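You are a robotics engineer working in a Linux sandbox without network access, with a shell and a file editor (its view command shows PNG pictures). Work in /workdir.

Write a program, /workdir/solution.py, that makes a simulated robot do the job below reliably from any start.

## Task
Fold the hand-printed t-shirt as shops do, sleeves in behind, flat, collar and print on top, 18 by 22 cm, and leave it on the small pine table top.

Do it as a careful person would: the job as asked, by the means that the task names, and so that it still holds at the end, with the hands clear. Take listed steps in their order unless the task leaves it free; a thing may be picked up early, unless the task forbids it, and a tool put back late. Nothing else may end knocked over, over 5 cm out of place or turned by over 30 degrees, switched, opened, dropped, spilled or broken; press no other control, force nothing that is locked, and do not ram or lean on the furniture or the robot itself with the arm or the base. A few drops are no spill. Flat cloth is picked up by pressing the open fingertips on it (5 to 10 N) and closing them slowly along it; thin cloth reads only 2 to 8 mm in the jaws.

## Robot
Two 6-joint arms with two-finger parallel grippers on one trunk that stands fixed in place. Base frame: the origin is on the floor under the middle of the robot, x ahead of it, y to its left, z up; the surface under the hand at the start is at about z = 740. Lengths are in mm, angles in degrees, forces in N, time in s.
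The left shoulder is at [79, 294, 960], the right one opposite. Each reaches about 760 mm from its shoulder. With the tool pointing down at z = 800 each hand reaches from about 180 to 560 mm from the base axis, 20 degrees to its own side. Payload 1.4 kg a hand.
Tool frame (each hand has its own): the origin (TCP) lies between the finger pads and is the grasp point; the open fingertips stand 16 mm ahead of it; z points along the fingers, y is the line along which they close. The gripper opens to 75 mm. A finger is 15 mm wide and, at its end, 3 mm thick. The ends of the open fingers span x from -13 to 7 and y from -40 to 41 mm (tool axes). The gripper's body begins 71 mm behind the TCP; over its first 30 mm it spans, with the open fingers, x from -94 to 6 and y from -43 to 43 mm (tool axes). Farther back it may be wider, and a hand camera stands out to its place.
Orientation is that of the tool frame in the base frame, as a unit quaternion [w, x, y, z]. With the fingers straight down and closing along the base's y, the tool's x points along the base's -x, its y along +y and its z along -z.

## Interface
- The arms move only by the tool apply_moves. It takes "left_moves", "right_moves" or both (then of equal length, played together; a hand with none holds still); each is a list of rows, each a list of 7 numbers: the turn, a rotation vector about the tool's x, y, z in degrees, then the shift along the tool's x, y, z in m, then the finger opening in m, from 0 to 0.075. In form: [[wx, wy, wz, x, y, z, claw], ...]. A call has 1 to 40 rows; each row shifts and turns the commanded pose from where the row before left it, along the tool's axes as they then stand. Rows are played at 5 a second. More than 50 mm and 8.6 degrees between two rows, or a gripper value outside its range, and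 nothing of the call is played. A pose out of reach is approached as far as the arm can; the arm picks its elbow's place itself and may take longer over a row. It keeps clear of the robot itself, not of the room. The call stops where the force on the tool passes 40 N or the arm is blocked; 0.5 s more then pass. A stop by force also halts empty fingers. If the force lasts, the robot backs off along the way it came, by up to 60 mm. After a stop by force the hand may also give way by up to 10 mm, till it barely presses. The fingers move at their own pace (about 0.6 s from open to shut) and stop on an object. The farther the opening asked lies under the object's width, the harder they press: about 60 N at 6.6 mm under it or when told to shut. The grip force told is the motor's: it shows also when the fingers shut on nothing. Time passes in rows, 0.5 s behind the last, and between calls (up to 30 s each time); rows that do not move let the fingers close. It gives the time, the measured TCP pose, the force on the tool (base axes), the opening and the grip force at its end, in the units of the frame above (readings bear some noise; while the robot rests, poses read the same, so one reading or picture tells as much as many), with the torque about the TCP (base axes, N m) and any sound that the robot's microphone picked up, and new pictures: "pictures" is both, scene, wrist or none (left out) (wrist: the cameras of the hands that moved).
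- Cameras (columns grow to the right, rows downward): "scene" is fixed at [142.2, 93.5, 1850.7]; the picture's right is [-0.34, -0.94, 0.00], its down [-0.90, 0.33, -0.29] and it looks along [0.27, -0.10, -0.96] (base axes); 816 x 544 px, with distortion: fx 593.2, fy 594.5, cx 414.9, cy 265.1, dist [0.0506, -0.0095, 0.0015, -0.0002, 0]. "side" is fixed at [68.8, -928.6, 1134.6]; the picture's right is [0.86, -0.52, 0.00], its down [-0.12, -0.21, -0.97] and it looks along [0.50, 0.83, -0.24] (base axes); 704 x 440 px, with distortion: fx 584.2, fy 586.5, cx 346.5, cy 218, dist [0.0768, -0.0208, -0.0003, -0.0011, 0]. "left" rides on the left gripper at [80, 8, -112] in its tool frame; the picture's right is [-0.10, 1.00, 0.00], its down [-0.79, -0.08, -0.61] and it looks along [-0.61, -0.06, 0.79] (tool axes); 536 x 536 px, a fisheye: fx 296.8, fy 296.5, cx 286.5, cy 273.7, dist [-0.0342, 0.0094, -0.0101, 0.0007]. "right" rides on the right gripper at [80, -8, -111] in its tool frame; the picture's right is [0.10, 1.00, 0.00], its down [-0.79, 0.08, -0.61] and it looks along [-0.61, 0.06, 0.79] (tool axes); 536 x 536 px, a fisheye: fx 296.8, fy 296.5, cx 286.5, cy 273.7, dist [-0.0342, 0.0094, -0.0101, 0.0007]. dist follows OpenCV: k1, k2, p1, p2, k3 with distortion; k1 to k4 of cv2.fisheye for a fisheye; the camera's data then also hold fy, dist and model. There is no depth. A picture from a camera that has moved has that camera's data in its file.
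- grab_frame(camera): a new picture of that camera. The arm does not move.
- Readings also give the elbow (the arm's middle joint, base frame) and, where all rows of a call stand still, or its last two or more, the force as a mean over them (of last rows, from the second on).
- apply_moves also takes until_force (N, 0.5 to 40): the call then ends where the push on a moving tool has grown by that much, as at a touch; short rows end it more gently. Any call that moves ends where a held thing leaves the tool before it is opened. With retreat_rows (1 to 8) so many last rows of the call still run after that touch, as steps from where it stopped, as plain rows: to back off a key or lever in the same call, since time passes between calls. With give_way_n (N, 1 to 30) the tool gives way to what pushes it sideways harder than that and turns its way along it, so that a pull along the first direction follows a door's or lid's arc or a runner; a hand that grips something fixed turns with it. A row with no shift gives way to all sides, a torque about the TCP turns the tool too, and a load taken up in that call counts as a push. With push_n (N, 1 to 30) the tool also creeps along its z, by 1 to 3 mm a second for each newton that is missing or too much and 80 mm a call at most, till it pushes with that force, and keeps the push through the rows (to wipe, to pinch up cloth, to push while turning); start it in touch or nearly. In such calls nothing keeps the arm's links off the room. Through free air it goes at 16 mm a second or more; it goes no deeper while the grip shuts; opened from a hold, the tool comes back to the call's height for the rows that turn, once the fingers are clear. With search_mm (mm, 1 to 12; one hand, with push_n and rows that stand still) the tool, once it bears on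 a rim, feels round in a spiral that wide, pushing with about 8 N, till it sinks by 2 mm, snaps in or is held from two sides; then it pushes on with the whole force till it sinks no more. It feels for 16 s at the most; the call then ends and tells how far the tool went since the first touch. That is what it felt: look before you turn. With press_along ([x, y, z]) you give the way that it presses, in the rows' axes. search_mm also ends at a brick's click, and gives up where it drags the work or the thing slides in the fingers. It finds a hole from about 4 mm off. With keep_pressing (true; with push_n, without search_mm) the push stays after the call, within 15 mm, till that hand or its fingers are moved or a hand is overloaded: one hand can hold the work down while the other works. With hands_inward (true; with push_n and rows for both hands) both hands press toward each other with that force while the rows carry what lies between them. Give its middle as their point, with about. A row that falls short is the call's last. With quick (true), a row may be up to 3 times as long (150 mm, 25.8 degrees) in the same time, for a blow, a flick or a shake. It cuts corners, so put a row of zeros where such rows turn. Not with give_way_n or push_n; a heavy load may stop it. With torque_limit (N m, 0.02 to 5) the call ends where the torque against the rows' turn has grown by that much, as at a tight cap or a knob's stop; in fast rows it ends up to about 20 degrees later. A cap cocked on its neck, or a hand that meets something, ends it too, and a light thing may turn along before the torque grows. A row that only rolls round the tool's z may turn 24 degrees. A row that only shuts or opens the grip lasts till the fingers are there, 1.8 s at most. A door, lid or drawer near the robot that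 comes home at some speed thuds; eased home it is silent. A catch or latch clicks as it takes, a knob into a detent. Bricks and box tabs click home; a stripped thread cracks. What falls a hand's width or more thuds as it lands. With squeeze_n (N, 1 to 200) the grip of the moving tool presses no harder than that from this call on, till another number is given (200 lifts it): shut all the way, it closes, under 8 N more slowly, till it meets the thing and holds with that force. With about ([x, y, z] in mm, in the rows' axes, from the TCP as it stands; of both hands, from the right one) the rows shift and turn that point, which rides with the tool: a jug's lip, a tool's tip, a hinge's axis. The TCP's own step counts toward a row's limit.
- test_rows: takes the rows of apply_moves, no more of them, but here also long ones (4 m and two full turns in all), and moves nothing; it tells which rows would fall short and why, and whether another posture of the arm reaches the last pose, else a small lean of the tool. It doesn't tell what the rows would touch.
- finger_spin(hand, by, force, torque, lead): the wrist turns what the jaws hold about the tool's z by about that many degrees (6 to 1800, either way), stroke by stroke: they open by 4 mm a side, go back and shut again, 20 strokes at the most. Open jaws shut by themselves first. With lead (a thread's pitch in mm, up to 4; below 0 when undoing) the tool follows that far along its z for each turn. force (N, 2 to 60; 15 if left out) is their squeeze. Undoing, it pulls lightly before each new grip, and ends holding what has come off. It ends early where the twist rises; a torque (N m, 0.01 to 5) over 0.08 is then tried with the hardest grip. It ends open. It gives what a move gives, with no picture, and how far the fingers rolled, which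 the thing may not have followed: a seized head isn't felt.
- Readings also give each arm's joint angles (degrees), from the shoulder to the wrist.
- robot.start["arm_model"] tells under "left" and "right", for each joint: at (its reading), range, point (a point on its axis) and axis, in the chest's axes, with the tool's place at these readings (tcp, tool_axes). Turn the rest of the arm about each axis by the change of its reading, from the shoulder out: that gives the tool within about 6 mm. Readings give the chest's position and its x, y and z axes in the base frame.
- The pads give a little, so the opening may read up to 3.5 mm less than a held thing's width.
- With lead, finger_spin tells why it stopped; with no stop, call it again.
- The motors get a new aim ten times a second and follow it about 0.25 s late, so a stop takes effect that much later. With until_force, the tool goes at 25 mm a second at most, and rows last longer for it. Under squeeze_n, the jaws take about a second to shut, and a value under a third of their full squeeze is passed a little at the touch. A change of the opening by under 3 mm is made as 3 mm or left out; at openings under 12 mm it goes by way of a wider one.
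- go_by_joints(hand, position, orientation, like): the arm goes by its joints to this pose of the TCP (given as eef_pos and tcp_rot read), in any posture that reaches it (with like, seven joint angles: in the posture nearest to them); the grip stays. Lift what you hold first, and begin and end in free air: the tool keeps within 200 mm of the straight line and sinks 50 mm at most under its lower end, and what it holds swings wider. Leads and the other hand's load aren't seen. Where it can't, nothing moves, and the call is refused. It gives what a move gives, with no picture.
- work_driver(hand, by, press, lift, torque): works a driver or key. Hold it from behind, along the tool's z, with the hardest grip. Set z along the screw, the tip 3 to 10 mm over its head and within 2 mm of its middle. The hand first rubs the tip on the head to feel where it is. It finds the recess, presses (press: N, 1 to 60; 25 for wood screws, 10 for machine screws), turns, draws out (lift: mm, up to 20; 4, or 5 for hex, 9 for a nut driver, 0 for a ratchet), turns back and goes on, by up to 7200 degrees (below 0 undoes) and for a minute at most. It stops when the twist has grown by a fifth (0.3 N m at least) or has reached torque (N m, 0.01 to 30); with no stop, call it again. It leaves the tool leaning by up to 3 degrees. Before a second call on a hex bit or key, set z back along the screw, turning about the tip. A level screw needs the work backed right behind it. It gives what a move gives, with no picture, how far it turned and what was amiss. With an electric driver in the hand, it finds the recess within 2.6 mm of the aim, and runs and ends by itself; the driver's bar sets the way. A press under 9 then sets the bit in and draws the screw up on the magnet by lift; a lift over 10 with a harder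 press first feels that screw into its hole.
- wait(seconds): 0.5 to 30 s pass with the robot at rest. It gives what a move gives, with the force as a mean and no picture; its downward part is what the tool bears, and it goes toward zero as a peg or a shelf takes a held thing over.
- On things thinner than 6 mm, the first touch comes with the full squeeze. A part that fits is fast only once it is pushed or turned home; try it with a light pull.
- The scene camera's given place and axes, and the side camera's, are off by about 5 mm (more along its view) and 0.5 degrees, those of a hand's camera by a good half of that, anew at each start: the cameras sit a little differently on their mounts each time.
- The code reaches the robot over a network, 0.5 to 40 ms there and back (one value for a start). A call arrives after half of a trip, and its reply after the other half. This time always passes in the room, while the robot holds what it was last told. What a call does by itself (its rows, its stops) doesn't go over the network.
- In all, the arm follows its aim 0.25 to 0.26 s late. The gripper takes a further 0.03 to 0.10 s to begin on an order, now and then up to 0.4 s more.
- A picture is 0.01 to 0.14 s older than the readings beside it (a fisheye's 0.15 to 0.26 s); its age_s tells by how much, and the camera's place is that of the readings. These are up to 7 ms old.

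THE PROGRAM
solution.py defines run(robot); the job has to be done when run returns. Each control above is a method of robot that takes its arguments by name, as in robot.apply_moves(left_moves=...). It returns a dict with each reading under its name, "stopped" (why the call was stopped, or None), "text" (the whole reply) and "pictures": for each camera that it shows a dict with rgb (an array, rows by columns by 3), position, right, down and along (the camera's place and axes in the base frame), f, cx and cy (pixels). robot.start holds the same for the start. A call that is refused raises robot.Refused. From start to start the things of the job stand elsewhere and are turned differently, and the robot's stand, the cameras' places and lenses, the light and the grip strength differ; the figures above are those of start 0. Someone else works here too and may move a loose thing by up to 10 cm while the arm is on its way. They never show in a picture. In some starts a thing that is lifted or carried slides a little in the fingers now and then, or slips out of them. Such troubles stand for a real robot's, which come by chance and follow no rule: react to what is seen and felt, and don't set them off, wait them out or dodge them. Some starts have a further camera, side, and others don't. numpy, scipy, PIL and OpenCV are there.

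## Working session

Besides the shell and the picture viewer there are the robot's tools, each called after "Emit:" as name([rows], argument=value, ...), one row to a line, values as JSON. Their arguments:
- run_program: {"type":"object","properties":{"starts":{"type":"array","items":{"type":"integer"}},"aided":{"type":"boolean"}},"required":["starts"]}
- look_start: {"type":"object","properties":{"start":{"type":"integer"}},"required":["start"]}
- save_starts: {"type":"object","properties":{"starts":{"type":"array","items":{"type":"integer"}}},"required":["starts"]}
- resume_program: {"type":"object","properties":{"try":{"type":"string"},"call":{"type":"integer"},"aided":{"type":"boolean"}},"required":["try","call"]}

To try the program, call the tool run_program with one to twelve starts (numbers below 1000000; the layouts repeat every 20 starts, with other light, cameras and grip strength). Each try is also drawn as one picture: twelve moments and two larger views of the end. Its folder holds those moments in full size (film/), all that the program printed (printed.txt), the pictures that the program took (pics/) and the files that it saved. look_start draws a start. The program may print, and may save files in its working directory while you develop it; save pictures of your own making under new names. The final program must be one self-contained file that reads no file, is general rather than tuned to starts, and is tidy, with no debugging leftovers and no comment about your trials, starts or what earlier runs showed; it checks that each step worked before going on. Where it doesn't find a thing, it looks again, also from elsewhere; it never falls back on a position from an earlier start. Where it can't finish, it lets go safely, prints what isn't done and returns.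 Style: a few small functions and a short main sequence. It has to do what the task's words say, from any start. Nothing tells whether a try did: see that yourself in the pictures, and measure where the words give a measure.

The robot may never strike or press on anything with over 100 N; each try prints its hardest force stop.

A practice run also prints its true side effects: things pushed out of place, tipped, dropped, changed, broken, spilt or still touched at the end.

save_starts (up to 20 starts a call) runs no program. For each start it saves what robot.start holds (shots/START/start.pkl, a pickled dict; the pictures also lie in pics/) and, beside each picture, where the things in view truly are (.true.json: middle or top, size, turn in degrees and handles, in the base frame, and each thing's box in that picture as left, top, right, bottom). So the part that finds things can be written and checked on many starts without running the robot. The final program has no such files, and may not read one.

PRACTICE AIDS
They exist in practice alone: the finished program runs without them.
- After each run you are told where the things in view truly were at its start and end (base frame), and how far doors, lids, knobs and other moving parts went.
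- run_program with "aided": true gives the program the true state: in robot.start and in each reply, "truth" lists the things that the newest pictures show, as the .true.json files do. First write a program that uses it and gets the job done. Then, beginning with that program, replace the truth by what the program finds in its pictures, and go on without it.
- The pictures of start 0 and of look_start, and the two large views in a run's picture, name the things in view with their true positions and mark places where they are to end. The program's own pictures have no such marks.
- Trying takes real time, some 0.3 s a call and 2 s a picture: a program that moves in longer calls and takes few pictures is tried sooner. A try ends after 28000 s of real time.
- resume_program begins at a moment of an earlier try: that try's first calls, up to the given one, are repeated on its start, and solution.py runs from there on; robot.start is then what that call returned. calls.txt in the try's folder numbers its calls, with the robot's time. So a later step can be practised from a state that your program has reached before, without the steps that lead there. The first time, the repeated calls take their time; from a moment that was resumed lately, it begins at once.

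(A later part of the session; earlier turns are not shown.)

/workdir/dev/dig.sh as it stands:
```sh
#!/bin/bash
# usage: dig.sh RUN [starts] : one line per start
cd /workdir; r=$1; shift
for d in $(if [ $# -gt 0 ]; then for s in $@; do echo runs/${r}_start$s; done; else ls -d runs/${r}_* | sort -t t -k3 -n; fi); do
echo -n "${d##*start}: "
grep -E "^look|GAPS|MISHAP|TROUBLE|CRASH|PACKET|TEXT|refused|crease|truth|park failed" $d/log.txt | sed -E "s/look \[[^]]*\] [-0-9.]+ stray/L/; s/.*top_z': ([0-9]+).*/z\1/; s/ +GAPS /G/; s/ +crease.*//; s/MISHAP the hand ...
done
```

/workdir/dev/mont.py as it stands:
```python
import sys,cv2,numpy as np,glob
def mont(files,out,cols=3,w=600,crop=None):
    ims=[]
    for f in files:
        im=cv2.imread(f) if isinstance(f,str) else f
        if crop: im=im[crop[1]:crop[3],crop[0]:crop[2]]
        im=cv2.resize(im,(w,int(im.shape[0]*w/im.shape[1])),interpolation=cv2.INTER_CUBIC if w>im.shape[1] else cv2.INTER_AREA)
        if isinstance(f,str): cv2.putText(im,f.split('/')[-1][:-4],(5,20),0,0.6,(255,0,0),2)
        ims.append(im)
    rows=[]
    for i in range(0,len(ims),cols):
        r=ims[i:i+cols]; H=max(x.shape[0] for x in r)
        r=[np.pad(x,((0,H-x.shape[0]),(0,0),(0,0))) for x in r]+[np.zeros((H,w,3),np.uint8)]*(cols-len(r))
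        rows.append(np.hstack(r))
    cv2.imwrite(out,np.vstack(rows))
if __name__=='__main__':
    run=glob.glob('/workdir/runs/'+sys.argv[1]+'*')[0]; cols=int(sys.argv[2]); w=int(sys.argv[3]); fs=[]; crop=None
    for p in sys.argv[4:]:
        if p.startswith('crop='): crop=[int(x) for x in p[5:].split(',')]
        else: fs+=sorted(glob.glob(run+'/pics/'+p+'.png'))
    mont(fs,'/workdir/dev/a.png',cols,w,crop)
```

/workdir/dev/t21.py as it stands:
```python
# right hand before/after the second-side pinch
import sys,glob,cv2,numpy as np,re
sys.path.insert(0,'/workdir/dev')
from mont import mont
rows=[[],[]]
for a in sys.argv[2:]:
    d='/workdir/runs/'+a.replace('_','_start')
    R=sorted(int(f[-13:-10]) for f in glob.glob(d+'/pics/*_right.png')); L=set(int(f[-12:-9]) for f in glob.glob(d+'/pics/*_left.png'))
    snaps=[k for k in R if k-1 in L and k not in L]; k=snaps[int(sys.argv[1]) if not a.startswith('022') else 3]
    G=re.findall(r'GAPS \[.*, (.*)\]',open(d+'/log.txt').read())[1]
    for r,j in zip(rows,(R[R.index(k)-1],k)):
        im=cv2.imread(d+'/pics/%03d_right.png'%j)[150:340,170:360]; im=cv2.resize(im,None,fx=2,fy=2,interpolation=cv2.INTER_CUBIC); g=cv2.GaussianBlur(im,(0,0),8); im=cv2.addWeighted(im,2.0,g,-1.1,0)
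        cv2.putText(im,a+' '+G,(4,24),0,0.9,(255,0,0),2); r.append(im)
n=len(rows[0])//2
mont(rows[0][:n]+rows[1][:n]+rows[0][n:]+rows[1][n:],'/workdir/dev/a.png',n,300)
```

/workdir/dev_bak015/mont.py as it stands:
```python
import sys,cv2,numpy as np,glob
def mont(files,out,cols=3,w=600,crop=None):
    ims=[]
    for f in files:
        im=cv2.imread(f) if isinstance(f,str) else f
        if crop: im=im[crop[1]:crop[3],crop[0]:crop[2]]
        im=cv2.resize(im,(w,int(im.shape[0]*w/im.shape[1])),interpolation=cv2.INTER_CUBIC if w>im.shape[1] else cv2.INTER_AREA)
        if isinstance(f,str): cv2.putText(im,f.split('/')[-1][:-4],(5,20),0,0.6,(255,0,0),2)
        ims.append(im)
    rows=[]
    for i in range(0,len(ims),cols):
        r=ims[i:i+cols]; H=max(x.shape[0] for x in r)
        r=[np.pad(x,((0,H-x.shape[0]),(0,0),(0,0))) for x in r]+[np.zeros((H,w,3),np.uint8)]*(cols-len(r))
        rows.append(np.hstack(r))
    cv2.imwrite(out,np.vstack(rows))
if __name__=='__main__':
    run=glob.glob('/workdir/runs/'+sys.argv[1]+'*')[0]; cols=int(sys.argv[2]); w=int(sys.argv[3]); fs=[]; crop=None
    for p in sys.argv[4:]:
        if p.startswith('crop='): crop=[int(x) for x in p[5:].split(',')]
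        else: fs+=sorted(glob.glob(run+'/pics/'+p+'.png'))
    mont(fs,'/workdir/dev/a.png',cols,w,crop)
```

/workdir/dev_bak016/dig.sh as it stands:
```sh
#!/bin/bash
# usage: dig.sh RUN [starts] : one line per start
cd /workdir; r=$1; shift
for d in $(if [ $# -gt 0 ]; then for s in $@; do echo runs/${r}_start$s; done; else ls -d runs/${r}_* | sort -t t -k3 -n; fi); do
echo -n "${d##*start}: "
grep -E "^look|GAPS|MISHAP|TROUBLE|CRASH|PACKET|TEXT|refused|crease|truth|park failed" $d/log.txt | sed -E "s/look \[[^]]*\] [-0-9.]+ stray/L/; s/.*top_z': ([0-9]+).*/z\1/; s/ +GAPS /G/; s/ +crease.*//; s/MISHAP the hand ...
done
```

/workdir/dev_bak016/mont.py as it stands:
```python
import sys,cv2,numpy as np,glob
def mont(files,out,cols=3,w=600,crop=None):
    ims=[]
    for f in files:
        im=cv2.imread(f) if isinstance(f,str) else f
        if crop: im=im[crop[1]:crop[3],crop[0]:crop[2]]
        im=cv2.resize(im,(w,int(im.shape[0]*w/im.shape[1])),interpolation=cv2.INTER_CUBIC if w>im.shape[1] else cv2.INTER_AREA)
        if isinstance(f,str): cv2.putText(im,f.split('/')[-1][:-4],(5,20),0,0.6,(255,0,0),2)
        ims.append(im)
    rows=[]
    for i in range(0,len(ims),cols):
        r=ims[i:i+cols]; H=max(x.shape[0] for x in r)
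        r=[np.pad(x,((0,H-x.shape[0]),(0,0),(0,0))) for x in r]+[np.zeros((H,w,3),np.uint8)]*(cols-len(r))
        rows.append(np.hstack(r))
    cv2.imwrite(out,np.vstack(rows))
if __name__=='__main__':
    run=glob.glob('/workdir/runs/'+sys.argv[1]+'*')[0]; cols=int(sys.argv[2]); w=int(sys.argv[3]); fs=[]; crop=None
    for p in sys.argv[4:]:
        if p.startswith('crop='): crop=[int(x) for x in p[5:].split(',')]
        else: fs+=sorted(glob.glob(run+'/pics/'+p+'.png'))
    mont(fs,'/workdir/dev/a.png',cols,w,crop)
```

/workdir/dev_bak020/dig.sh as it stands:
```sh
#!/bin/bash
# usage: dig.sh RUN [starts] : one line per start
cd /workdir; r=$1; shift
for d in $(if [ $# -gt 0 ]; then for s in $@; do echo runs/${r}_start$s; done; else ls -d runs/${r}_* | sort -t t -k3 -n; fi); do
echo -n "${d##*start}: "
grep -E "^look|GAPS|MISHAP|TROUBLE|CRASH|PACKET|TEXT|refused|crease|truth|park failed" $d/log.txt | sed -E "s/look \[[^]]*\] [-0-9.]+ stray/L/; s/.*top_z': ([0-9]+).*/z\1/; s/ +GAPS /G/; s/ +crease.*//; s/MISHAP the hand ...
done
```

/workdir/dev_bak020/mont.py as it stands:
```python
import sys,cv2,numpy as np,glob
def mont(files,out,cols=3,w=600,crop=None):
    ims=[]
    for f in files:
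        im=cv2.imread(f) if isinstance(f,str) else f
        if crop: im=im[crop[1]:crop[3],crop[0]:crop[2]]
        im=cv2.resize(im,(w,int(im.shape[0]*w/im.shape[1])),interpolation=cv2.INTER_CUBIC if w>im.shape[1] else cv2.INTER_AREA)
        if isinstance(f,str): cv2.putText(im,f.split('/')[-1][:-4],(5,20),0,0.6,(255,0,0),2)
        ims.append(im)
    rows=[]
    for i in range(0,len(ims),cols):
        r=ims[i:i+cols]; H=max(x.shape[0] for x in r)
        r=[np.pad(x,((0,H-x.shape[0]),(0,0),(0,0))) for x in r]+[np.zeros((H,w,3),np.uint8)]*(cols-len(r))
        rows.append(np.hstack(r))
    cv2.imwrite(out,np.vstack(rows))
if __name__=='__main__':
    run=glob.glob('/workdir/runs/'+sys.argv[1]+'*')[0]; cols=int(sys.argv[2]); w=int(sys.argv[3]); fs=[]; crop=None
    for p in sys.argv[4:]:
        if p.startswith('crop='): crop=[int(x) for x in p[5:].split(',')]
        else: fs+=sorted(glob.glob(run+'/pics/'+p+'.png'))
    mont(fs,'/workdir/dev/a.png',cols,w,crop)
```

Emit:
run_program(starts=[38,39,22,41,43,44,45,46,47,48,51,52], aided=true)

```text
start 38: the program ran to its end; ended at 227 s after 196 calls; force stops 0; side effects: none; picture: runs/026_start38/film.png
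truly, at the start (base frame, mm): small pine table top top [470.0, -39.0, 740.0], turned -90.0 degrees; hand-printed t-shirt middle [475.0, -94.0, 742.0], its own corners (two of the hem, then the upper outer ends) [[250.0, -269.0, 742.0], [237.0, 63.0, 742.0], [580.0, 163.0, 743.0], [600.0, -341.0, 743.0]], the middle of its top edge [678.0, -86.0, 742.0], 100% lying open
truly, at the end (base frame, mm): small pine table top top [470.0, -39.0, 740.0], turned -90.0 degrees; hand-printed t-shirt middle [399.0, -19.0, 754.0], its own corners (two of the hem, then the upper outer ends) [[496.0, 51.0, 758.0], [506.0, 2.0, 754.0], [431.0, 1.0, 745.0], [420.0, -65.0, 757.0]], the middle of its top edge [482.0, 20.0, 747.0], 26% lying open; red boat layer middle [295.0, -550.0, 791.0], turned -90.0 degrees; green dune layer middle [338.0, -549.0, 791.0], turned -90.0 degrees; yellow sky layer middle [379.0, -550.0, 791.0], turned -90.0 degrees; blue wave layer middle [421.0, -550.0, 791.0], turned -90.0 degrees; layer stand middle [400.0, -550.0, 751.0], turned -90.0 degrees; white window layer middle [461.0, -549.0, 791.0], turned -90.0 degrees; purple cliff layer middle [505.0, -549.0, 791.0], turned -90.0 degrees; tunnel card plinth middle [375.0, -739.0, 750.0], turned -90.0 degrees
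The folded shirt measures 187 by 221 mm.

start 39: the program ran to its end; ended at 233 s after 196 calls; force stops 0; side effects: none; picture: runs/026_start39/film.png
truly, at the start (base frame, mm): small pine table top top [420.0, -139.0, 740.0], turned -90.0 degrees; hand-printed t-shirt middle [440.0, -186.0, 742.0], its own corners (two of the hem, then the upper outer ends) [[171.0, -282.0, 742.0], [263.0, 38.0, 742.0], [620.0, 25.0, 743.0], [481.0, -460.0, 743.0]], the middle of its top edge [635.0, -242.0, 742.0], 100% lying open
truly, at the end (base frame, mm): small pine table top top [420.0, -139.0, 740.0], turned -90.0 degrees; hand-printed t-shirt middle [425.0, -6.0, 753.0], its own corners (two of the hem, then the upper outer ends) [[522.0, 58.0, 752.0], [530.0, 10.0, 757.0], [451.0, 22.0, 754.0], [433.0, -62.0, 755.0]], the middle of its top edge [517.0, 22.0, 750.0], 26% lying open; red boat layer middle [245.0, -650.0, 791.0], turned -90.0 degrees; green dune layer middle [288.0, -649.0, 791.0], turned -90.0 degrees; yellow sky layer middle [329.0, -650.0, 791.0], turned -90.0 degrees; blue wave layer middle [371.0, -650.0, 791.0], turned -90.0 degrees; layer stand middle [350.0, -650.0, 751.0], turned -90.0 degrees; white window layer middle [411.0, -649.0, 791.0], turned -90.0 degrees; purple cliff layer middle [455.0, -649.0, 791.0], turned -90.0 degrees; tunnel card plinth middle [325.0, -839.0, 750.0], turned -90.0 degrees
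The folded shirt measures 187 by 217 mm.

start 22: the program ran to its end; ended at 249 s after 215 calls; force stops 0; side effects: none; picture: runs/026_start22/film.png
truly, at the start (base frame, mm): small pine table top top [570.0, -189.0, 740.0], turned -90.0 degrees; hand-printed t-shirt middle [563.0, -212.0, 742.0], its own corners (two of the hem, then the upper outer ends) [[349.0, -401.0, 742.0], [316.0, -69.0, 742.0], [653.0, 50.0, 743.0], [702.0, -452.0, 743.0]], the middle of its top edge [765.0, -193.0, 742.0], 100% lying open
truly, at the end (base frame, mm): small pine table top top [570.0, -189.0, 740.0], turned -90.0 degrees; hand-printed t-shirt middle [429.0, -19.0, 754.0], its own corners (two of the hem, then the upper outer ends) [[512.0, 54.0, 758.0], [522.0, 17.0, 756.0], [449.0, -12.0, 745.0], [467.0, -63.0, 758.0]], the middle of its top edge [514.0, 10.0, 759.0], 25% lying open; red boat layer middle [395.0, -700.0, 791.0], turned -90.0 degrees; green dune layer middle [438.0, -699.0, 791.0], turned -90.0 degrees; yellow sky layer middle [479.0, -700.0, 791.0], turned -90.0 degrees; blue wave layer middle [521.0, -700.0, 791.0], turned -90.0 degrees; layer stand middle [500.0, -700.0, 751.0], turned -90.0 degrees
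Trying again: a hand did not catch the cloth.
The folded shirt measures 179 by 219 mm.

start 41: the program ran to its end; ended at 224 s after 192 calls; force stops 0; side effects: none; picture: runs/026_start41/film.png
truly, at the start (base frame, mm): small pine table top top [470.0, -139.0, 740.0], turned -90.0 degrees; hand-printed t-shirt middle [438.0, -157.0, 742.0], its own corners (two of the hem, then the upper outer ends) [[210.0, -327.0, 742.0], [204.0, 6.0, 742.0], [549.0, 97.0, 742.0], [557.0, -407.0, 742.0]], the middle of its top edge [641.0, -153.0, 742.0], 100% lying open
truly, at the end (base frame, mm): small pine table top top [470.0, -139.0, 740.0], turned -90.0 degrees; hand-printed t-shirt middle [434.0, -12.0, 754.0], its own corners (two of the hem, then the upper outer ends) [[526.0, 50.0, 755.0], [528.0, 4.0, 749.0], [450.0, 42.0, 757.0], [455.0, -63.0, 753.0]], the middle of its top edge [531.0, 16.0, 748.0], 25% lying open; red boat layer middle [295.0, -650.0, 791.0], turned -90.0 degrees; green dune layer middle [338.0, -649.0, 791.0], turned -90.0 degrees; yellow sky layer middle [379.0, -650.0, 791.0], turned -90.0 degrees; blue wave layer middle [421.0, -650.0, 791.0], turned -90.0 degrees; layer stand middle [400.0, -650.0, 751.0], turned -90.0 degrees; white window layer middle [461.0, -649.0, 791.0], turned -90.0 degrees; purple cliff layer middle [505.0, -649.0, 791.0], turned -90.0 degrees; tunnel card plinth middle [375.0, -839.0, 750.0], turned -90.0 degrees
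The folded shirt measures 181 by 219 mm.

start 43: the program ran to its end; ended at 233 s after 199 calls; force stops 0; side effects: none; picture: runs/026_start43/film.png
truly, at the start (base frame, mm): small pine table top top [470.0, -39.0, 740.0], turned -90.0 degrees; hand-printed t-shirt middle [440.0, -80.0, 742.0], its own corners (two of the hem, then the upper outer ends) [[228.0, -271.0, 742.0], [192.0, 60.0, 742.0], [526.0, 183.0, 743.0], [582.0, -318.0, 743.0]], the middle of its top edge [642.0, -58.0, 742.0], 100% lying open
truly, at the end (base frame, mm): small pine table top top [470.0, -39.0, 740.0], turned -90.0 degrees; hand-printed t-shirt middle [434.0, -39.0, 753.0], its own corners (two of the hem, then the upper outer ends) [[523.0, 21.0, 756.0], [532.0, -30.0, 750.0], [452.0, 19.0, 753.0], [467.0, -100.0, 755.0]], the middle of its top edge [530.0, 5.0, 752.0], 26% lying open; red boat layer middle [295.0, -549.0, 791.0], turned -90.0 degrees; green dune layer middle [339.0, -549.0, 791.0], turned -90.0 degrees; yellow sky layer middle [379.0, -549.0, 791.0], turned -90.0 degrees; blue wave layer middle [421.0, -549.0, 791.0], turned -90.0 degrees; layer stand middle [400.0, -549.0, 751.0], turned -90.0 degrees; white window layer middle [461.0, -549.0, 791.0], turned -90.0 degrees; purple cliff layer middle [505.0, -549.0, 791.0], turned -90.0 degrees; tunnel card plinth middle [375.0, -739.0, 750.0], turned -90.0 degrees
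The folded shirt measures 186 by 228 mm.

start 44: the program ran to its end; ended at 234 s after 196 calls; force stops 0; side effects: none; picture: runs/026_start44/film.png
truly, at the start (base frame, mm): small pine table top top [520.0, -89.0, 740.0], turned -90.0 degrees; hand-printed t-shirt middle [511.0, -146.0, 742.0], its own corners (two of the hem, then the upper outer ends) [[304.0, -342.0, 742.0], [259.0, -12.0, 742.0], [591.0, 119.0, 743.0], [658.0, -381.0, 742.0]], the middle of its top edge [712.0, -119.0, 742.0], 100% lying open
truly, at the end (base frame, mm): small pine table top top [520.0, -89.0, 740.0], turned -90.0 degrees; hand-printed t-shirt middle [431.0, 0.0, 753.0], its own corners (two of the hem, then the upper outer ends) [[512.0, 63.0, 750.0], [518.0, 24.0, 753.0], [494.0, -24.0, 749.0], [467.0, -40.0, 760.0]], the middle of its top edge [528.0, 38.0, 747.0], 26% lying open; red boat layer middle [345.0, -600.0, 791.0], turned -90.0 degrees; green dune layer middle [388.0, -599.0, 791.0], turned -90.0 degrees; yellow sky layer middle [429.0, -600.0, 791.0], turned -90.0 degrees; blue wave layer middle [471.0, -600.0, 791.0], turned -90.0 degrees; layer stand middle [450.0, -600.0, 751.0], turned -90.0 degrees; white window layer middle [511.0, -599.0, 791.0], turned -90.0 degrees; purple cliff layer middle [555.0, -599.0, 791.0], turned -90.0 degrees; tunnel card plinth middle [425.0, -789.0, 750.0], turned -90.0 degrees
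The folded shirt measures 187 by 218 mm.

start 45: the program ran to its end; ended at 251 s after 215 calls; force stops 0; side effects: none; picture: runs/026_start45/film.png
truly, at the start (base frame, mm): small pine table top top [470.0, -39.0, 740.0], turned -90.0 degrees; hand-printed t-shirt middle [474.0, -1.0, 742.0], its own corners (two of the hem, then the upper outer ends) [[281.0, -211.0, 742.0], [213.0, 115.0, 742.0], [534.0, 269.0, 743.0], [638.0, -224.0, 743.0]], the middle of its top edge [673.0, 41.0, 742.0], 100% lying open
truly, at the end (base frame, mm): small pine table top top [470.0, -39.0, 740.0], turned -90.0 degrees; hand-printed t-shirt middle [451.0, -3.0, 753.0], its own corners (two of the hem, then the upper outer ends) [[532.0, 62.0, 751.0], [544.0, 16.0, 750.0], [475.0, 46.0, 749.0], [471.0, -56.0, 760.0]], the middle of its top edge [560.0, 11.0, 743.0], 26% lying open; red boat layer middle [295.0, -549.0, 791.0], turned -90.0 degrees; green dune layer middle [339.0, -549.0, 791.0], turned -90.0 degrees; yellow sky layer middle [379.0, -549.0, 791.0], turned -90.0 degrees; blue wave layer middle [421.0, -549.0, 791.0], turned -90.0 degrees; layer stand middle [400.0, -549.0, 751.0], turned -90.0 degrees; white window layer middle [461.0, -549.0, 791.0], turned -90.0 degrees; tunnel card plinth middle [375.0, -739.0, 750.0], turned -90.0 degrees; purple cliff layer middle [505.0, -549.0, 791.0], turned -90.0 degrees
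Trying again: a hand did not catch the cloth.
The folded shirt measures 195 by 229 mm.

start 46: the program ran to its end; ended at 227 s after 196 calls; force stops 0; side effects: none; picture: runs/026_start46/film.png
truly, at the start (base frame, mm): small pine table top top [520.0, -39.0, 740.0], turned -90.0 degrees; hand-printed t-shirt middle [518.0, -67.0, 742.0], its own corners (two of the hem, then the upper outer ends) [[262.0, -192.0, 742.0], [318.0, 137.0, 742.0], [674.0, 162.0, 743.0], [588.0, -335.0, 743.0]], the middle of its top edge [718.0, -101.0, 742.0], 100% lying open
truly, at the end (base frame, mm): small pine table top top [520.0, -39.0, 740.0], turned -90.0 degrees; hand-printed t-shirt middle [440.0, -21.0, 753.0], its own corners (two of the hem, then the upper outer ends) [[520.0, 60.0, 755.0], [542.0, -18.0, 750.0], [467.0, 27.0, 745.0], [471.0, -70.0, 763.0]], the middle of its top edge [530.0, 23.0, 747.0], 26% lying open; red boat layer middle [345.0, -549.0, 791.0], turned -90.0 degrees; green dune layer middle [389.0, -549.0, 791.0], turned -90.0 degrees; yellow sky layer middle [429.0, -549.0, 791.0], turned -90.0 degrees; blue wave layer middle [471.0, -549.0, 791.0], turned -90.0 degrees; layer stand middle [450.0, -549.0, 751.0], turned -90.0 degrees; white window layer middle [511.0, -549.0, 791.0], turned -90.0 degrees; tunnel card plinth middle [425.0, -739.0, 750.0], turned -90.0 degrees; purple cliff layer middle [555.0, -549.0, 791.0], turned -90.0 degrees
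The folded shirt measures 194 by 216 mm.

start 47: the program ran to its end; ended at 225 s after 192 calls; force stops 0; side effects: none; picture: runs/026_start47/film.png
truly, at the start (base frame, mm): small pine table top top [470.0, -139.0, 740.0], turned -90.0 degrees; hand-printed t-shirt middle [484.0, -85.0, 742.0], its own corners (two of the hem, then the upper outer ends) [[259.0, -259.0, 742.0], [247.0, 73.0, 742.0], [590.0, 171.0, 743.0], [608.0, -333.0, 743.0]], the middle of its top edge [687.0, -78.0, 742.0], 100% lying open
truly, at the end (base frame, mm): small pine table top top [470.0, -139.0, 740.0], turned -90.0 degrees; hand-printed t-shirt middle [418.0, -9.0, 753.0], its own corners (two of the hem, then the upper outer ends) [[506.0, 54.0, 754.0], [513.0, 1.0, 752.0], [437.0, 52.0, 754.0], [448.0, -67.0, 754.0]], the middle of its top edge [505.0, 11.0, 749.0], 25% lying open; red boat layer middle [295.0, -650.0, 791.0], turned -90.0 degrees; green dune layer middle [338.0, -649.0, 791.0], turned -90.0 degrees; yellow sky layer middle [379.0, -650.0, 791.0], turned -90.0 degrees; blue wave layer middle [421.0, -650.0, 791.0], turned -90.0 degrees; layer stand middle [400.0, -650.0, 751.0], turned -90.0 degrees; white window layer middle [461.0, -649.0, 791.0], turned -90.0 degrees; purple cliff layer middle [505.0, -649.0, 791.0], turned -90.0 degrees; tunnel card plinth middle [375.0, -839.0, 750.0], turned -90.0 degrees
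The folded shirt measures 183 by 216 mm.

start 48: the program ran to its end; ended at 232 s after 196 calls; force stops 0; side effects: none; picture: runs/026_start48/film.png
truly, at the start (base frame, mm): small pine table top top [570.0, -139.0, 740.0], turned -90.0 degrees; hand-printed t-shirt middle [557.0, -194.0, 742.0], its own corners (two of the hem, then the upper outer ends) [[336.0, -375.0, 742.0], [316.0, -42.0, 742.0], [656.0, 65.0, 743.0], [687.0, -439.0, 743.0]], the middle of its top edge [760.0, -182.0, 742.0], 100% lying open
truly, at the end (base frame, mm): small pine table top top [570.0, -139.0, 740.0], turned -90.0 degrees; hand-printed t-shirt middle [402.0, -55.0, 753.0], its own corners (two of the hem, then the upper outer ends) [[486.0, 31.0, 754.0], [502.0, -18.0, 755.0], [445.0, -56.0, 751.0], [419.0, -101.0, 757.0]], the middle of its top edge [485.0, -5.0, 753.0], 26% lying open; red boat layer middle [395.0, -649.0, 791.0], turned -90.0 degrees; green dune layer middle [439.0, -649.0, 791.0], turned -90.0 degrees; yellow sky layer middle [479.0, -649.0, 791.0], turned -90.0 degrees; blue wave layer middle [521.0, -649.0, 791.0], turned -90.0 degrees; layer stand middle [500.0, -649.0, 751.0], turned -90.0 degrees; white window layer middle [561.0, -649.0, 791.0], turned -90.0 degrees
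The folded shirt measures 189 by 216 mm.

start 51: the program ran to its end; ended at 229 s after 191 calls; force stops 0; side effects: none; picture: runs/026_start51/film.png
truly, at the start (base frame, mm): small pine table top top [470.0, -139.0, 740.0], turned -90.0 degrees; hand-printed t-shirt middle [489.0, -100.0, 742.0], its own corners (two of the hem, then the upper outer ends) [[240.0, -239.0, 742.0], [278.0, 92.0, 742.0], [632.0, 138.0, 743.0], [575.0, -363.0, 743.0]], the middle of its top edge [691.0, -123.0, 742.0], 100% lying open
truly, at the end (base frame, mm): small pine table top top [470.0, -139.0, 740.0], turned -90.0 degrees; hand-printed t-shirt middle [423.0, -3.0, 753.0], its own corners (two of the hem, then the upper outer ends) [[522.0, 59.0, 753.0], [526.0, 18.0, 753.0], [461.0, 7.0, 745.0], [438.0, -56.0, 754.0]], the middle of its top edge [522.0, 19.0, 755.0], 26% lying open; red boat layer middle [295.0, -650.0, 791.0], turned -90.0 degrees; green dune layer middle [338.0, -649.0, 791.0], turned -90.0 degrees; yellow sky layer middle [379.0, -650.0, 791.0], turned -90.0 degrees; blue wave layer middle [421.0, -650.0, 791.0], turned -90.0 degrees; layer stand middle [400.0, -650.0, 751.0], turned -90.0 degrees; white window layer middle [461.0, -649.0, 791.0], turned -90.0 degrees; purple cliff layer middle [505.0, -649.0, 791.0], turned -90.0 degrees; tunnel card plinth middle [375.0, -839.0, 750.0], turned -90.0 degrees
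The folded shirt measures 186 by 218 mm.

start 52: the program ran to its end; ended at 225 s after 193 calls; force stops 0; side effects: none; picture: runs/026_start52/film.png
truly, at the start (base frame, mm): small pine table top top [520.0, -89.0, 740.0], turned -90.0 degrees; hand-printed t-shirt middle [514.0, -75.0, 742.0], its own corners (two of the hem, then the upper outer ends) [[259.0, -203.0, 742.0], [311.0, 126.0, 742.0], [667.0, 156.0, 743.0], [588.0, -342.0, 743.0]], the middle of its top edge [714.0, -107.0, 742.0], 100% lying open
truly, at the end (base frame, mm): small pine table top top [520.0, -89.0, 740.0], turned -90.0 degrees; hand-printed t-shirt middle [446.0, -25.0, 752.0], its own corners (two of the hem, then the upper outer ends) [[531.0, 43.0, 753.0], [536.0, -6.0, 749.0], [465.0, 40.0, 751.0], [466.0, -71.0, 757.0]], the middle of its top edge [543.0, 17.0, 748.0], 26% lying open; red boat layer middle [345.0, -600.0, 791.0], turned -90.0 degrees; green dune layer middle [388.0, -599.0, 791.0], turned -90.0 degrees; yellow sky layer middle [429.0, -600.0, 791.0], turned -90.0 degrees; blue wave layer middle [471.0, -600.0, 791.0], turned -90.0 degrees; layer stand middle [450.0, -600.0, 751.0], turned -90.0 degrees; white window layer middle [511.0, -599.0, 791.0], turned -90.0 degrees; purple cliff layer middle [555.0, -599.0, 791.0], turned -90.0 degrees; tunnel card plinth middle [425.0, -789.0, 750.0], turned -90.0 degrees
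The folded shirt measures 186 by 221 mm.
```

```bash
cd /workdir && bash dev/dig.sh 026 | grep . && python3 dev/t8.py 026; echo; for d in runs/026_*; do echo -n "${d##*t} "; grep -E "^layout|  hem " $d/log.txt | tr -s ' ' | tr '\n' ' '; echo; done
```

```text
22: L 5.1  G[2 1.9]  L 4 [92 95 95 94 92] L 2 [96 94 93 93 94] G[4 0.0] MISHAP a hand did not catch the cloth L 5 [92 94 94 94 93] G[4 4.1]  L 6 [164 168 169 172 163] short L 11 [170 173 169 169 157] G[3 3.6] PACKET 179 216 125.6 z817 PACKET 179 223 130.7 z786 PACKET 178 218 129.7 z788 
38: L 4.0  G[3 2.0]  L 5 [93 92 89 88 88] L 4 [94 90 88 88 89] G[2 2.5]  L 4 [175 177 177 176 174] short L 12 [176 175 176 175 167] G[4 2.4] PACKET 183 223 117.1 z788 PACKET 184 222 122.1 z788 PACKET 187 220 123.2 z785 
39: L 5.0  G[3 2.0]  L 5 [91 91 88 86 85] L 4 [93 89 87 85 84] G[3 2.0]  L 5 [181 178 175 171 163] L 6 [182 176 174 170 160] G[3 3.9] PACKET 185 220 132.5 z780 PACKET 185 220 132.4 z779 PACKET 186 217 132.1 z775 
41: L 6.0  G[3 2.0]  L 4 [91 91 88 86 84] L 4 [93 90 87 85 85] G[3 3.1]  L 4 [176 178 177 173 167] L 5 [179 178 177 173 166] G[3 3.9] PACKET 181 220 134.0 z793 PACKET 181 222 135.3 z785 PACKET 181 218 133.7 z782 
43: L 4.8  G[4 2.0]  L 4 [84 86 83 81 80] L 3 [86 86 83 82 81] G[3 2.0]  L 3 [177 183 183 180 176] L 15 [180 184 183 180 170] G[3 3.7] PACKET 189 216 108.4 z814 PACKET 189 228 137.5 z777 PACKET 186 228 135.7 z776 
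44: L 11.4  G[3 2.5]  L 5 [90 93 91 90 90] L 3 [93 90 90 91 91] G[2 1.9]  L 4 [169 177 176 175 170] L 10 [173 179 178 174 165] G[3 4.0] PACKET 187 208 104.6 z822 PACKET 187 217 133.0 z783 PACKET 186 217 133.2 z781 
45: L 4.2  G[4 3.0]  L 4 [92 93 91 87 84] L 3 [92 90 89 88 89] G[3 0.0] MISHAP a hand did not catch the cloth L 6 [90 92 92 89 88] G[3 1.9]  L 5 [175 177 175 171 163] short L 6 [179 175 173 172 163] G[4 3.7] PACKET 186 211 105.0 z806 PACKET 191 228 141.0 z774 PACKET 195 228 140.8 z773 
46: L 5.7  G[4 1.9]  L 5 [91 91 86 84 83] L 3 [92 88 85 84 84] G[2 2.8]  L 5 [193 190 184 180 174] short L 12 [191 189 186 179 167] G[3 3.4] PACKET 195 219 132.4 z791 PACKET 196 218 133.7 z786 PACKET 194 216 134.2 z786 
47: L 4.8  G[4 1.9]  L 4 [94 92 89 88 88] L 3 [93 90 88 87 89] G[3 1.9]  L 3 [176 179 178 175 171] L 8 [178 177 179 175 168] G[4 3.8] PACKET 184 216 133.7 z797 PACKET 184 220 134.0 z783 PACKET 182 216 132.9 z781 
48: L 4.8  G[4 1.9]  L 4 [94 93 90 90 90] L 2 [100 92 90 88 89] G[3 2.3]  L 3 [178 179 179 177 174] short L 11 [181 179 178 177 169] G[3 3.5] PACKET 184 220 89.4 z808 PACKET 186 218 123.1 z782 PACKET 189 216 124.7 z780 
51: L 4.5  G[3 1.8]  L 2 [94 96 94 91 88] L 3 [98 95 93 93 91] G[2 2.1]  L 4 [176 179 178 176 167] short L 7 [177 179 180 174 167] G[2 3.7] PACKET 187 220 126.3 z776 PACKET 187 219 125.9 z776 PACKET 185 217 127.1 z773 
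52: L 4.5  G[3 2.0]  L 5 [92 91 88 86 85] L 5 [96 89 87 86 85] G[2 2.0]  L 4 [176 180 181 179 173] L 12 [180 180 180 178 167] G[2 4.1] PACKET 186 222 137.4 z780 PACKET 187 222 137.8 z779 PACKET 185 220 137.6 z774 
026_start22 179 x 219 p130; 026_start38 187 x 221 p123; 026_start39 187 x 217 p132; 026_start41 181 x 219 p134; 026_start43 187 x 228 p136; 026_start44 186 x 218 p133; 026_start45 195 x 229 p141; 026_start46 194 x 216 p134; 026_start47 183 x 216 p133; 026_start48 189 x 217 p125; 026_start51 185 x 218 p127; 026_start52 185 x 221 p138; 
22 layout 2 {'LAY_ASIDE': (-28, -3)}  hem [515.7 18.4] -157.6 -16.8 
38 layout 7 {'LAY_ASIDE': (-18, -3)}  hem [514.4 17.7] -163.0 -8.9 
39 layout 19 {'LAY_ASIDE': (-18, -3)}  hem [531.7 18.4] -166.7 -16.0 
41 layout 1 {'LAY_ASIDE': (-18, -3)}  hem [529.2 21.9] -166.8 -11.9 
43 layout 3 {'LAY_ASIDE': (-18, -3)}  hem [524.2 -2.3] -164.0 -23.4 
44 layout 4 {'LAY_ASIDE': (-28, -3)}  hem [520.9 33.6] -160.7 -15.2 
45 layout 5 {'LAY_ASIDE': (-18, -3)}  hem [532.5 25.6] -165.9 -15.6 
46 layout 6 {'LAY_ASIDE': (-28, -3)}  hem [526.4 17.4] -161.8 -17.7 
47 layout 10 {'LAY_ASIDE': (-28, -3)}  hem [525.9 22.4] -168.6 -9.6 
48 layout 8 {'LAY_ASIDE': (-28, -3)}  hem [500.8 -7. ] -156.2 -11.2 
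51 layout 11 {'LAY_ASIDE': (-18, -3)}  hem [529.3 27.6] -168.0 -15.7 
52 layout 12 {'LAY_ASIDE': (-28, -3)}  hem [534.1 12.8] -165.2 -12.2 
```

View /workdir/dev/a.png

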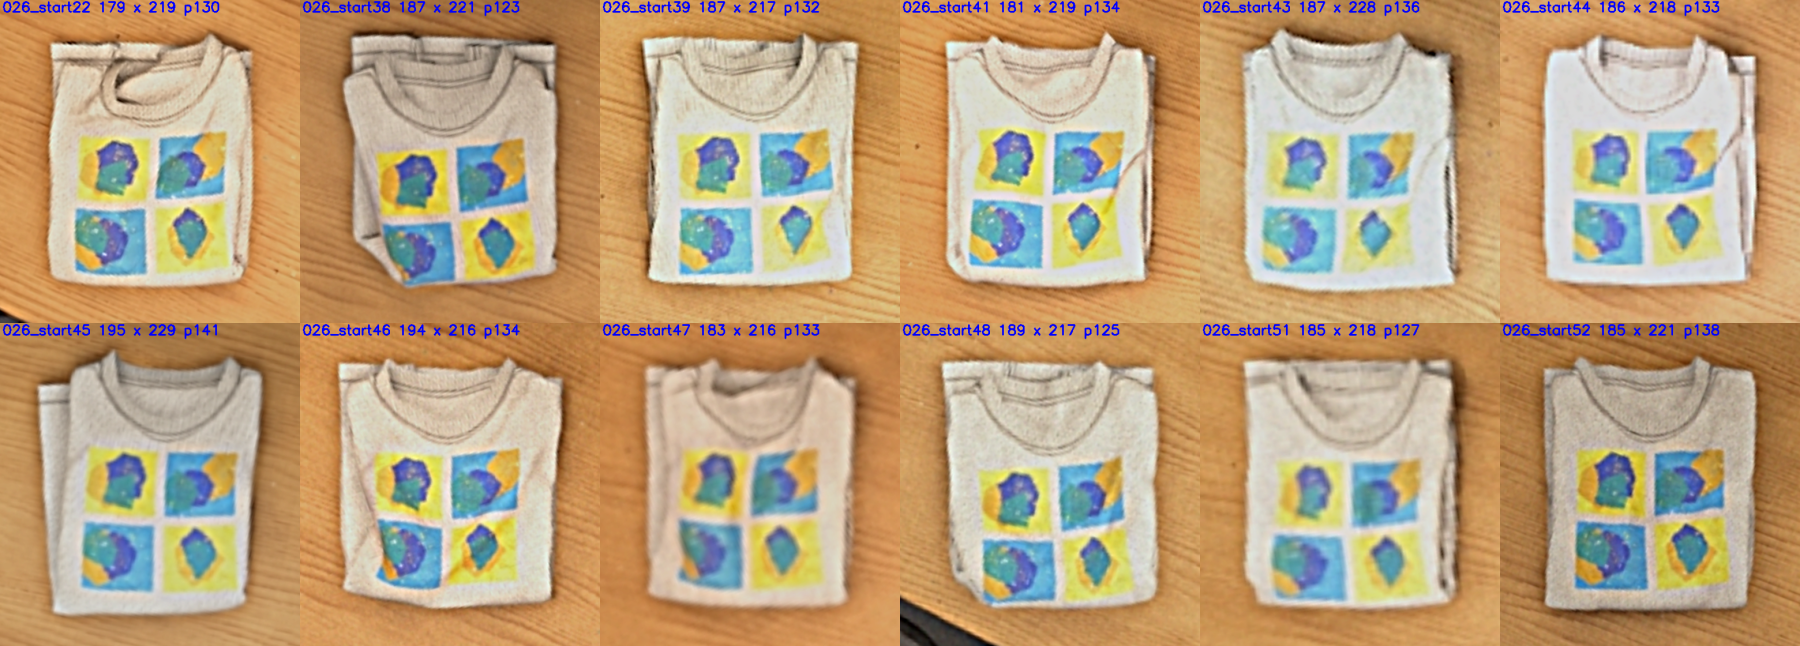

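```bash
cd /workdir && cat dev/t17.py; python3 dev/t17.py 026; python3 dev/t24.py 026 | cut -c80-200
```

```text
# side view of the final packet, cropped around it
import sys,glob,re,json; sys.path.insert(0,'/workdir/dev')
from mont import mont
import cv2, numpy as np
import sol; from sol import *
sol.log=lambda *a:None
def cam(f):
    c=json.load(open(f[:-4]+'.json')); c={k:(np.array(v) if isinstance(v,list) else v) for k,v in c.items()}; c['rgb']=cv2.imread(f)[...,::-1].copy(); return c
ims=[]
for d in sorted(glob.glob('/workdir/runs/%s_*'%sys.argv[1])):
    fs=sorted(glob.glob(d+'/pics/*_side.png'))
    if not fs: continue
    s=Sight(cam(sorted(glob.glob(d+'/pics/*_scene.png'))[-1]),743); m=s.points.mean(0)
    c=cam(fs[-1]); p=project(c,np.r_[m,755.]).astype(int)
    im=c['rgb'][max(p[1]-45,0):p[1]+45,max(p[0]-95,0):p[0]+95,::-1]
    im=cv2.resize(im,None,fx=3,fy=3,interpolation=cv2.INTER_CUBIC)
    cv2.putText(im,d.split('/')[-1],(5,20),0,0.6,(255,0,0),2); ims.append(im)
mont(ims,'/workdir/dev/a.png',3,570)
.6 | gap 0.0 roll  -1.1  -2.7 (dcal -0.1) in  -2.2 moved  7.4 Fz  4.8  8.3
.9 | gap 2.5 roll  -1.0  -2.8 (dcal -0.2) in  -0.7 moved  7.9 Fz  7.5  8.5
.9 | gap 2.0 roll  -1.1  -3.6 (dcal -0.1) in   0.0 moved  4.9 Fz  8.0  7.5
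.3 | gap 3.1 roll  -0.8  -2.2 (dcal  0.1) in  -1.2 moved  9.2 Fz  5.6  6.8
.2 | gap 2.0 roll  -0.8  -2.7 (dcal  0.2) in  -2.5 moved  7.2 Fz  7.5  6.9
.4 | gap 1.9 roll  -0.9  -3.0 (dcal  0.1) in  -3.0 moved  7.1 Fz  7.2  8.6
.5 | gap 0.0 roll  -0.6  -2.1 (dcal  0.2) in  -2.0 moved  6.3 Fz  5.6  7.8
.8 | gap 2.8 roll  -1.1  -2.4 (dcal -0.1) in  -2.7 moved  8.2 Fz  6.9  8.4
.1 | gap 1.9 roll  -1.0  -2.6 (dcal  0.1) in  -2.3 moved  7.1 Fz  5.8  7.5
.0 | gap 2.3 roll  -0.9  -2.2 (dcal  0.1) in  -0.5 moved  6.8 Fz  5.7  8.9
.9 | gap 2.1 roll  -0.4  -2.0 (dcal  0.3) in  -0.2 moved  8.0 Fz  5.7  7.5
.6 | gap 2.0 roll  -0.6  -2.7 (dcal  0.0) in  -2.1 moved  7.8 Fz  7.5  8.1
```

View /workdir/dev/a.png

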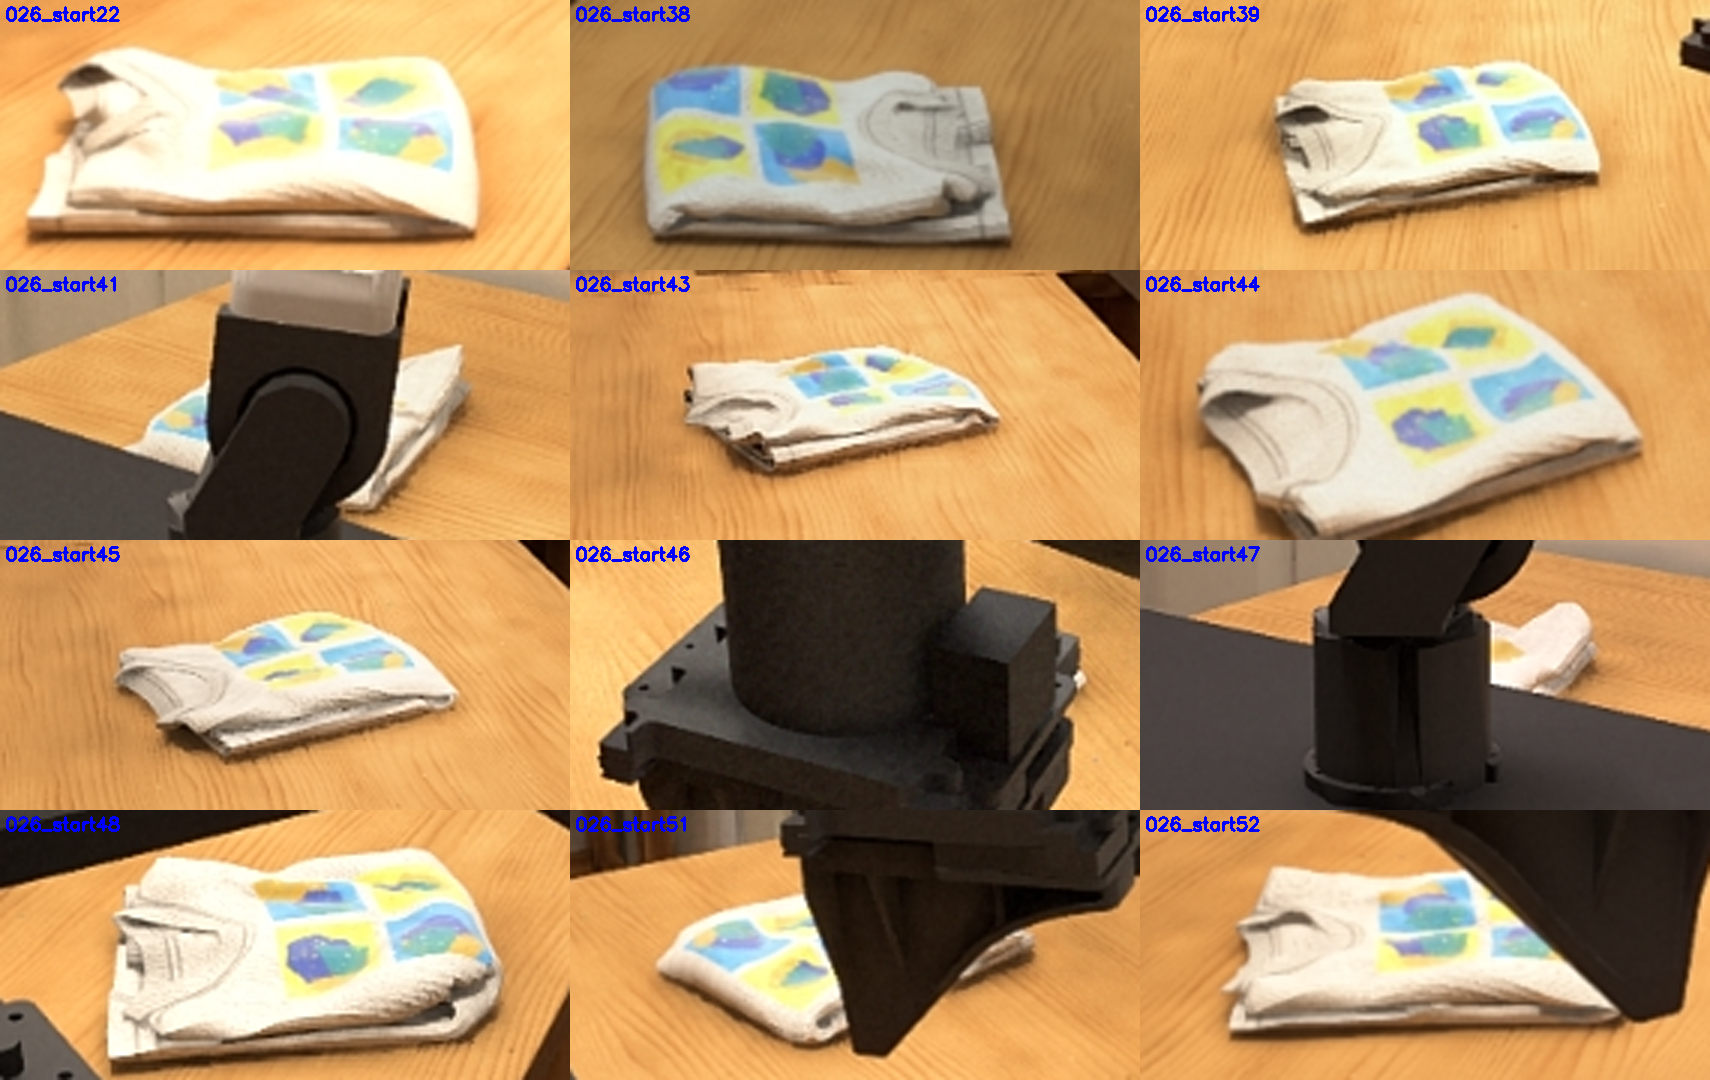

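```bash
cd /workdir && python3 dev/t21.py 4 026_22 026_45 026_44 026_47 026_48 026_51 026_41 026_43
```

```text
(no output)
```

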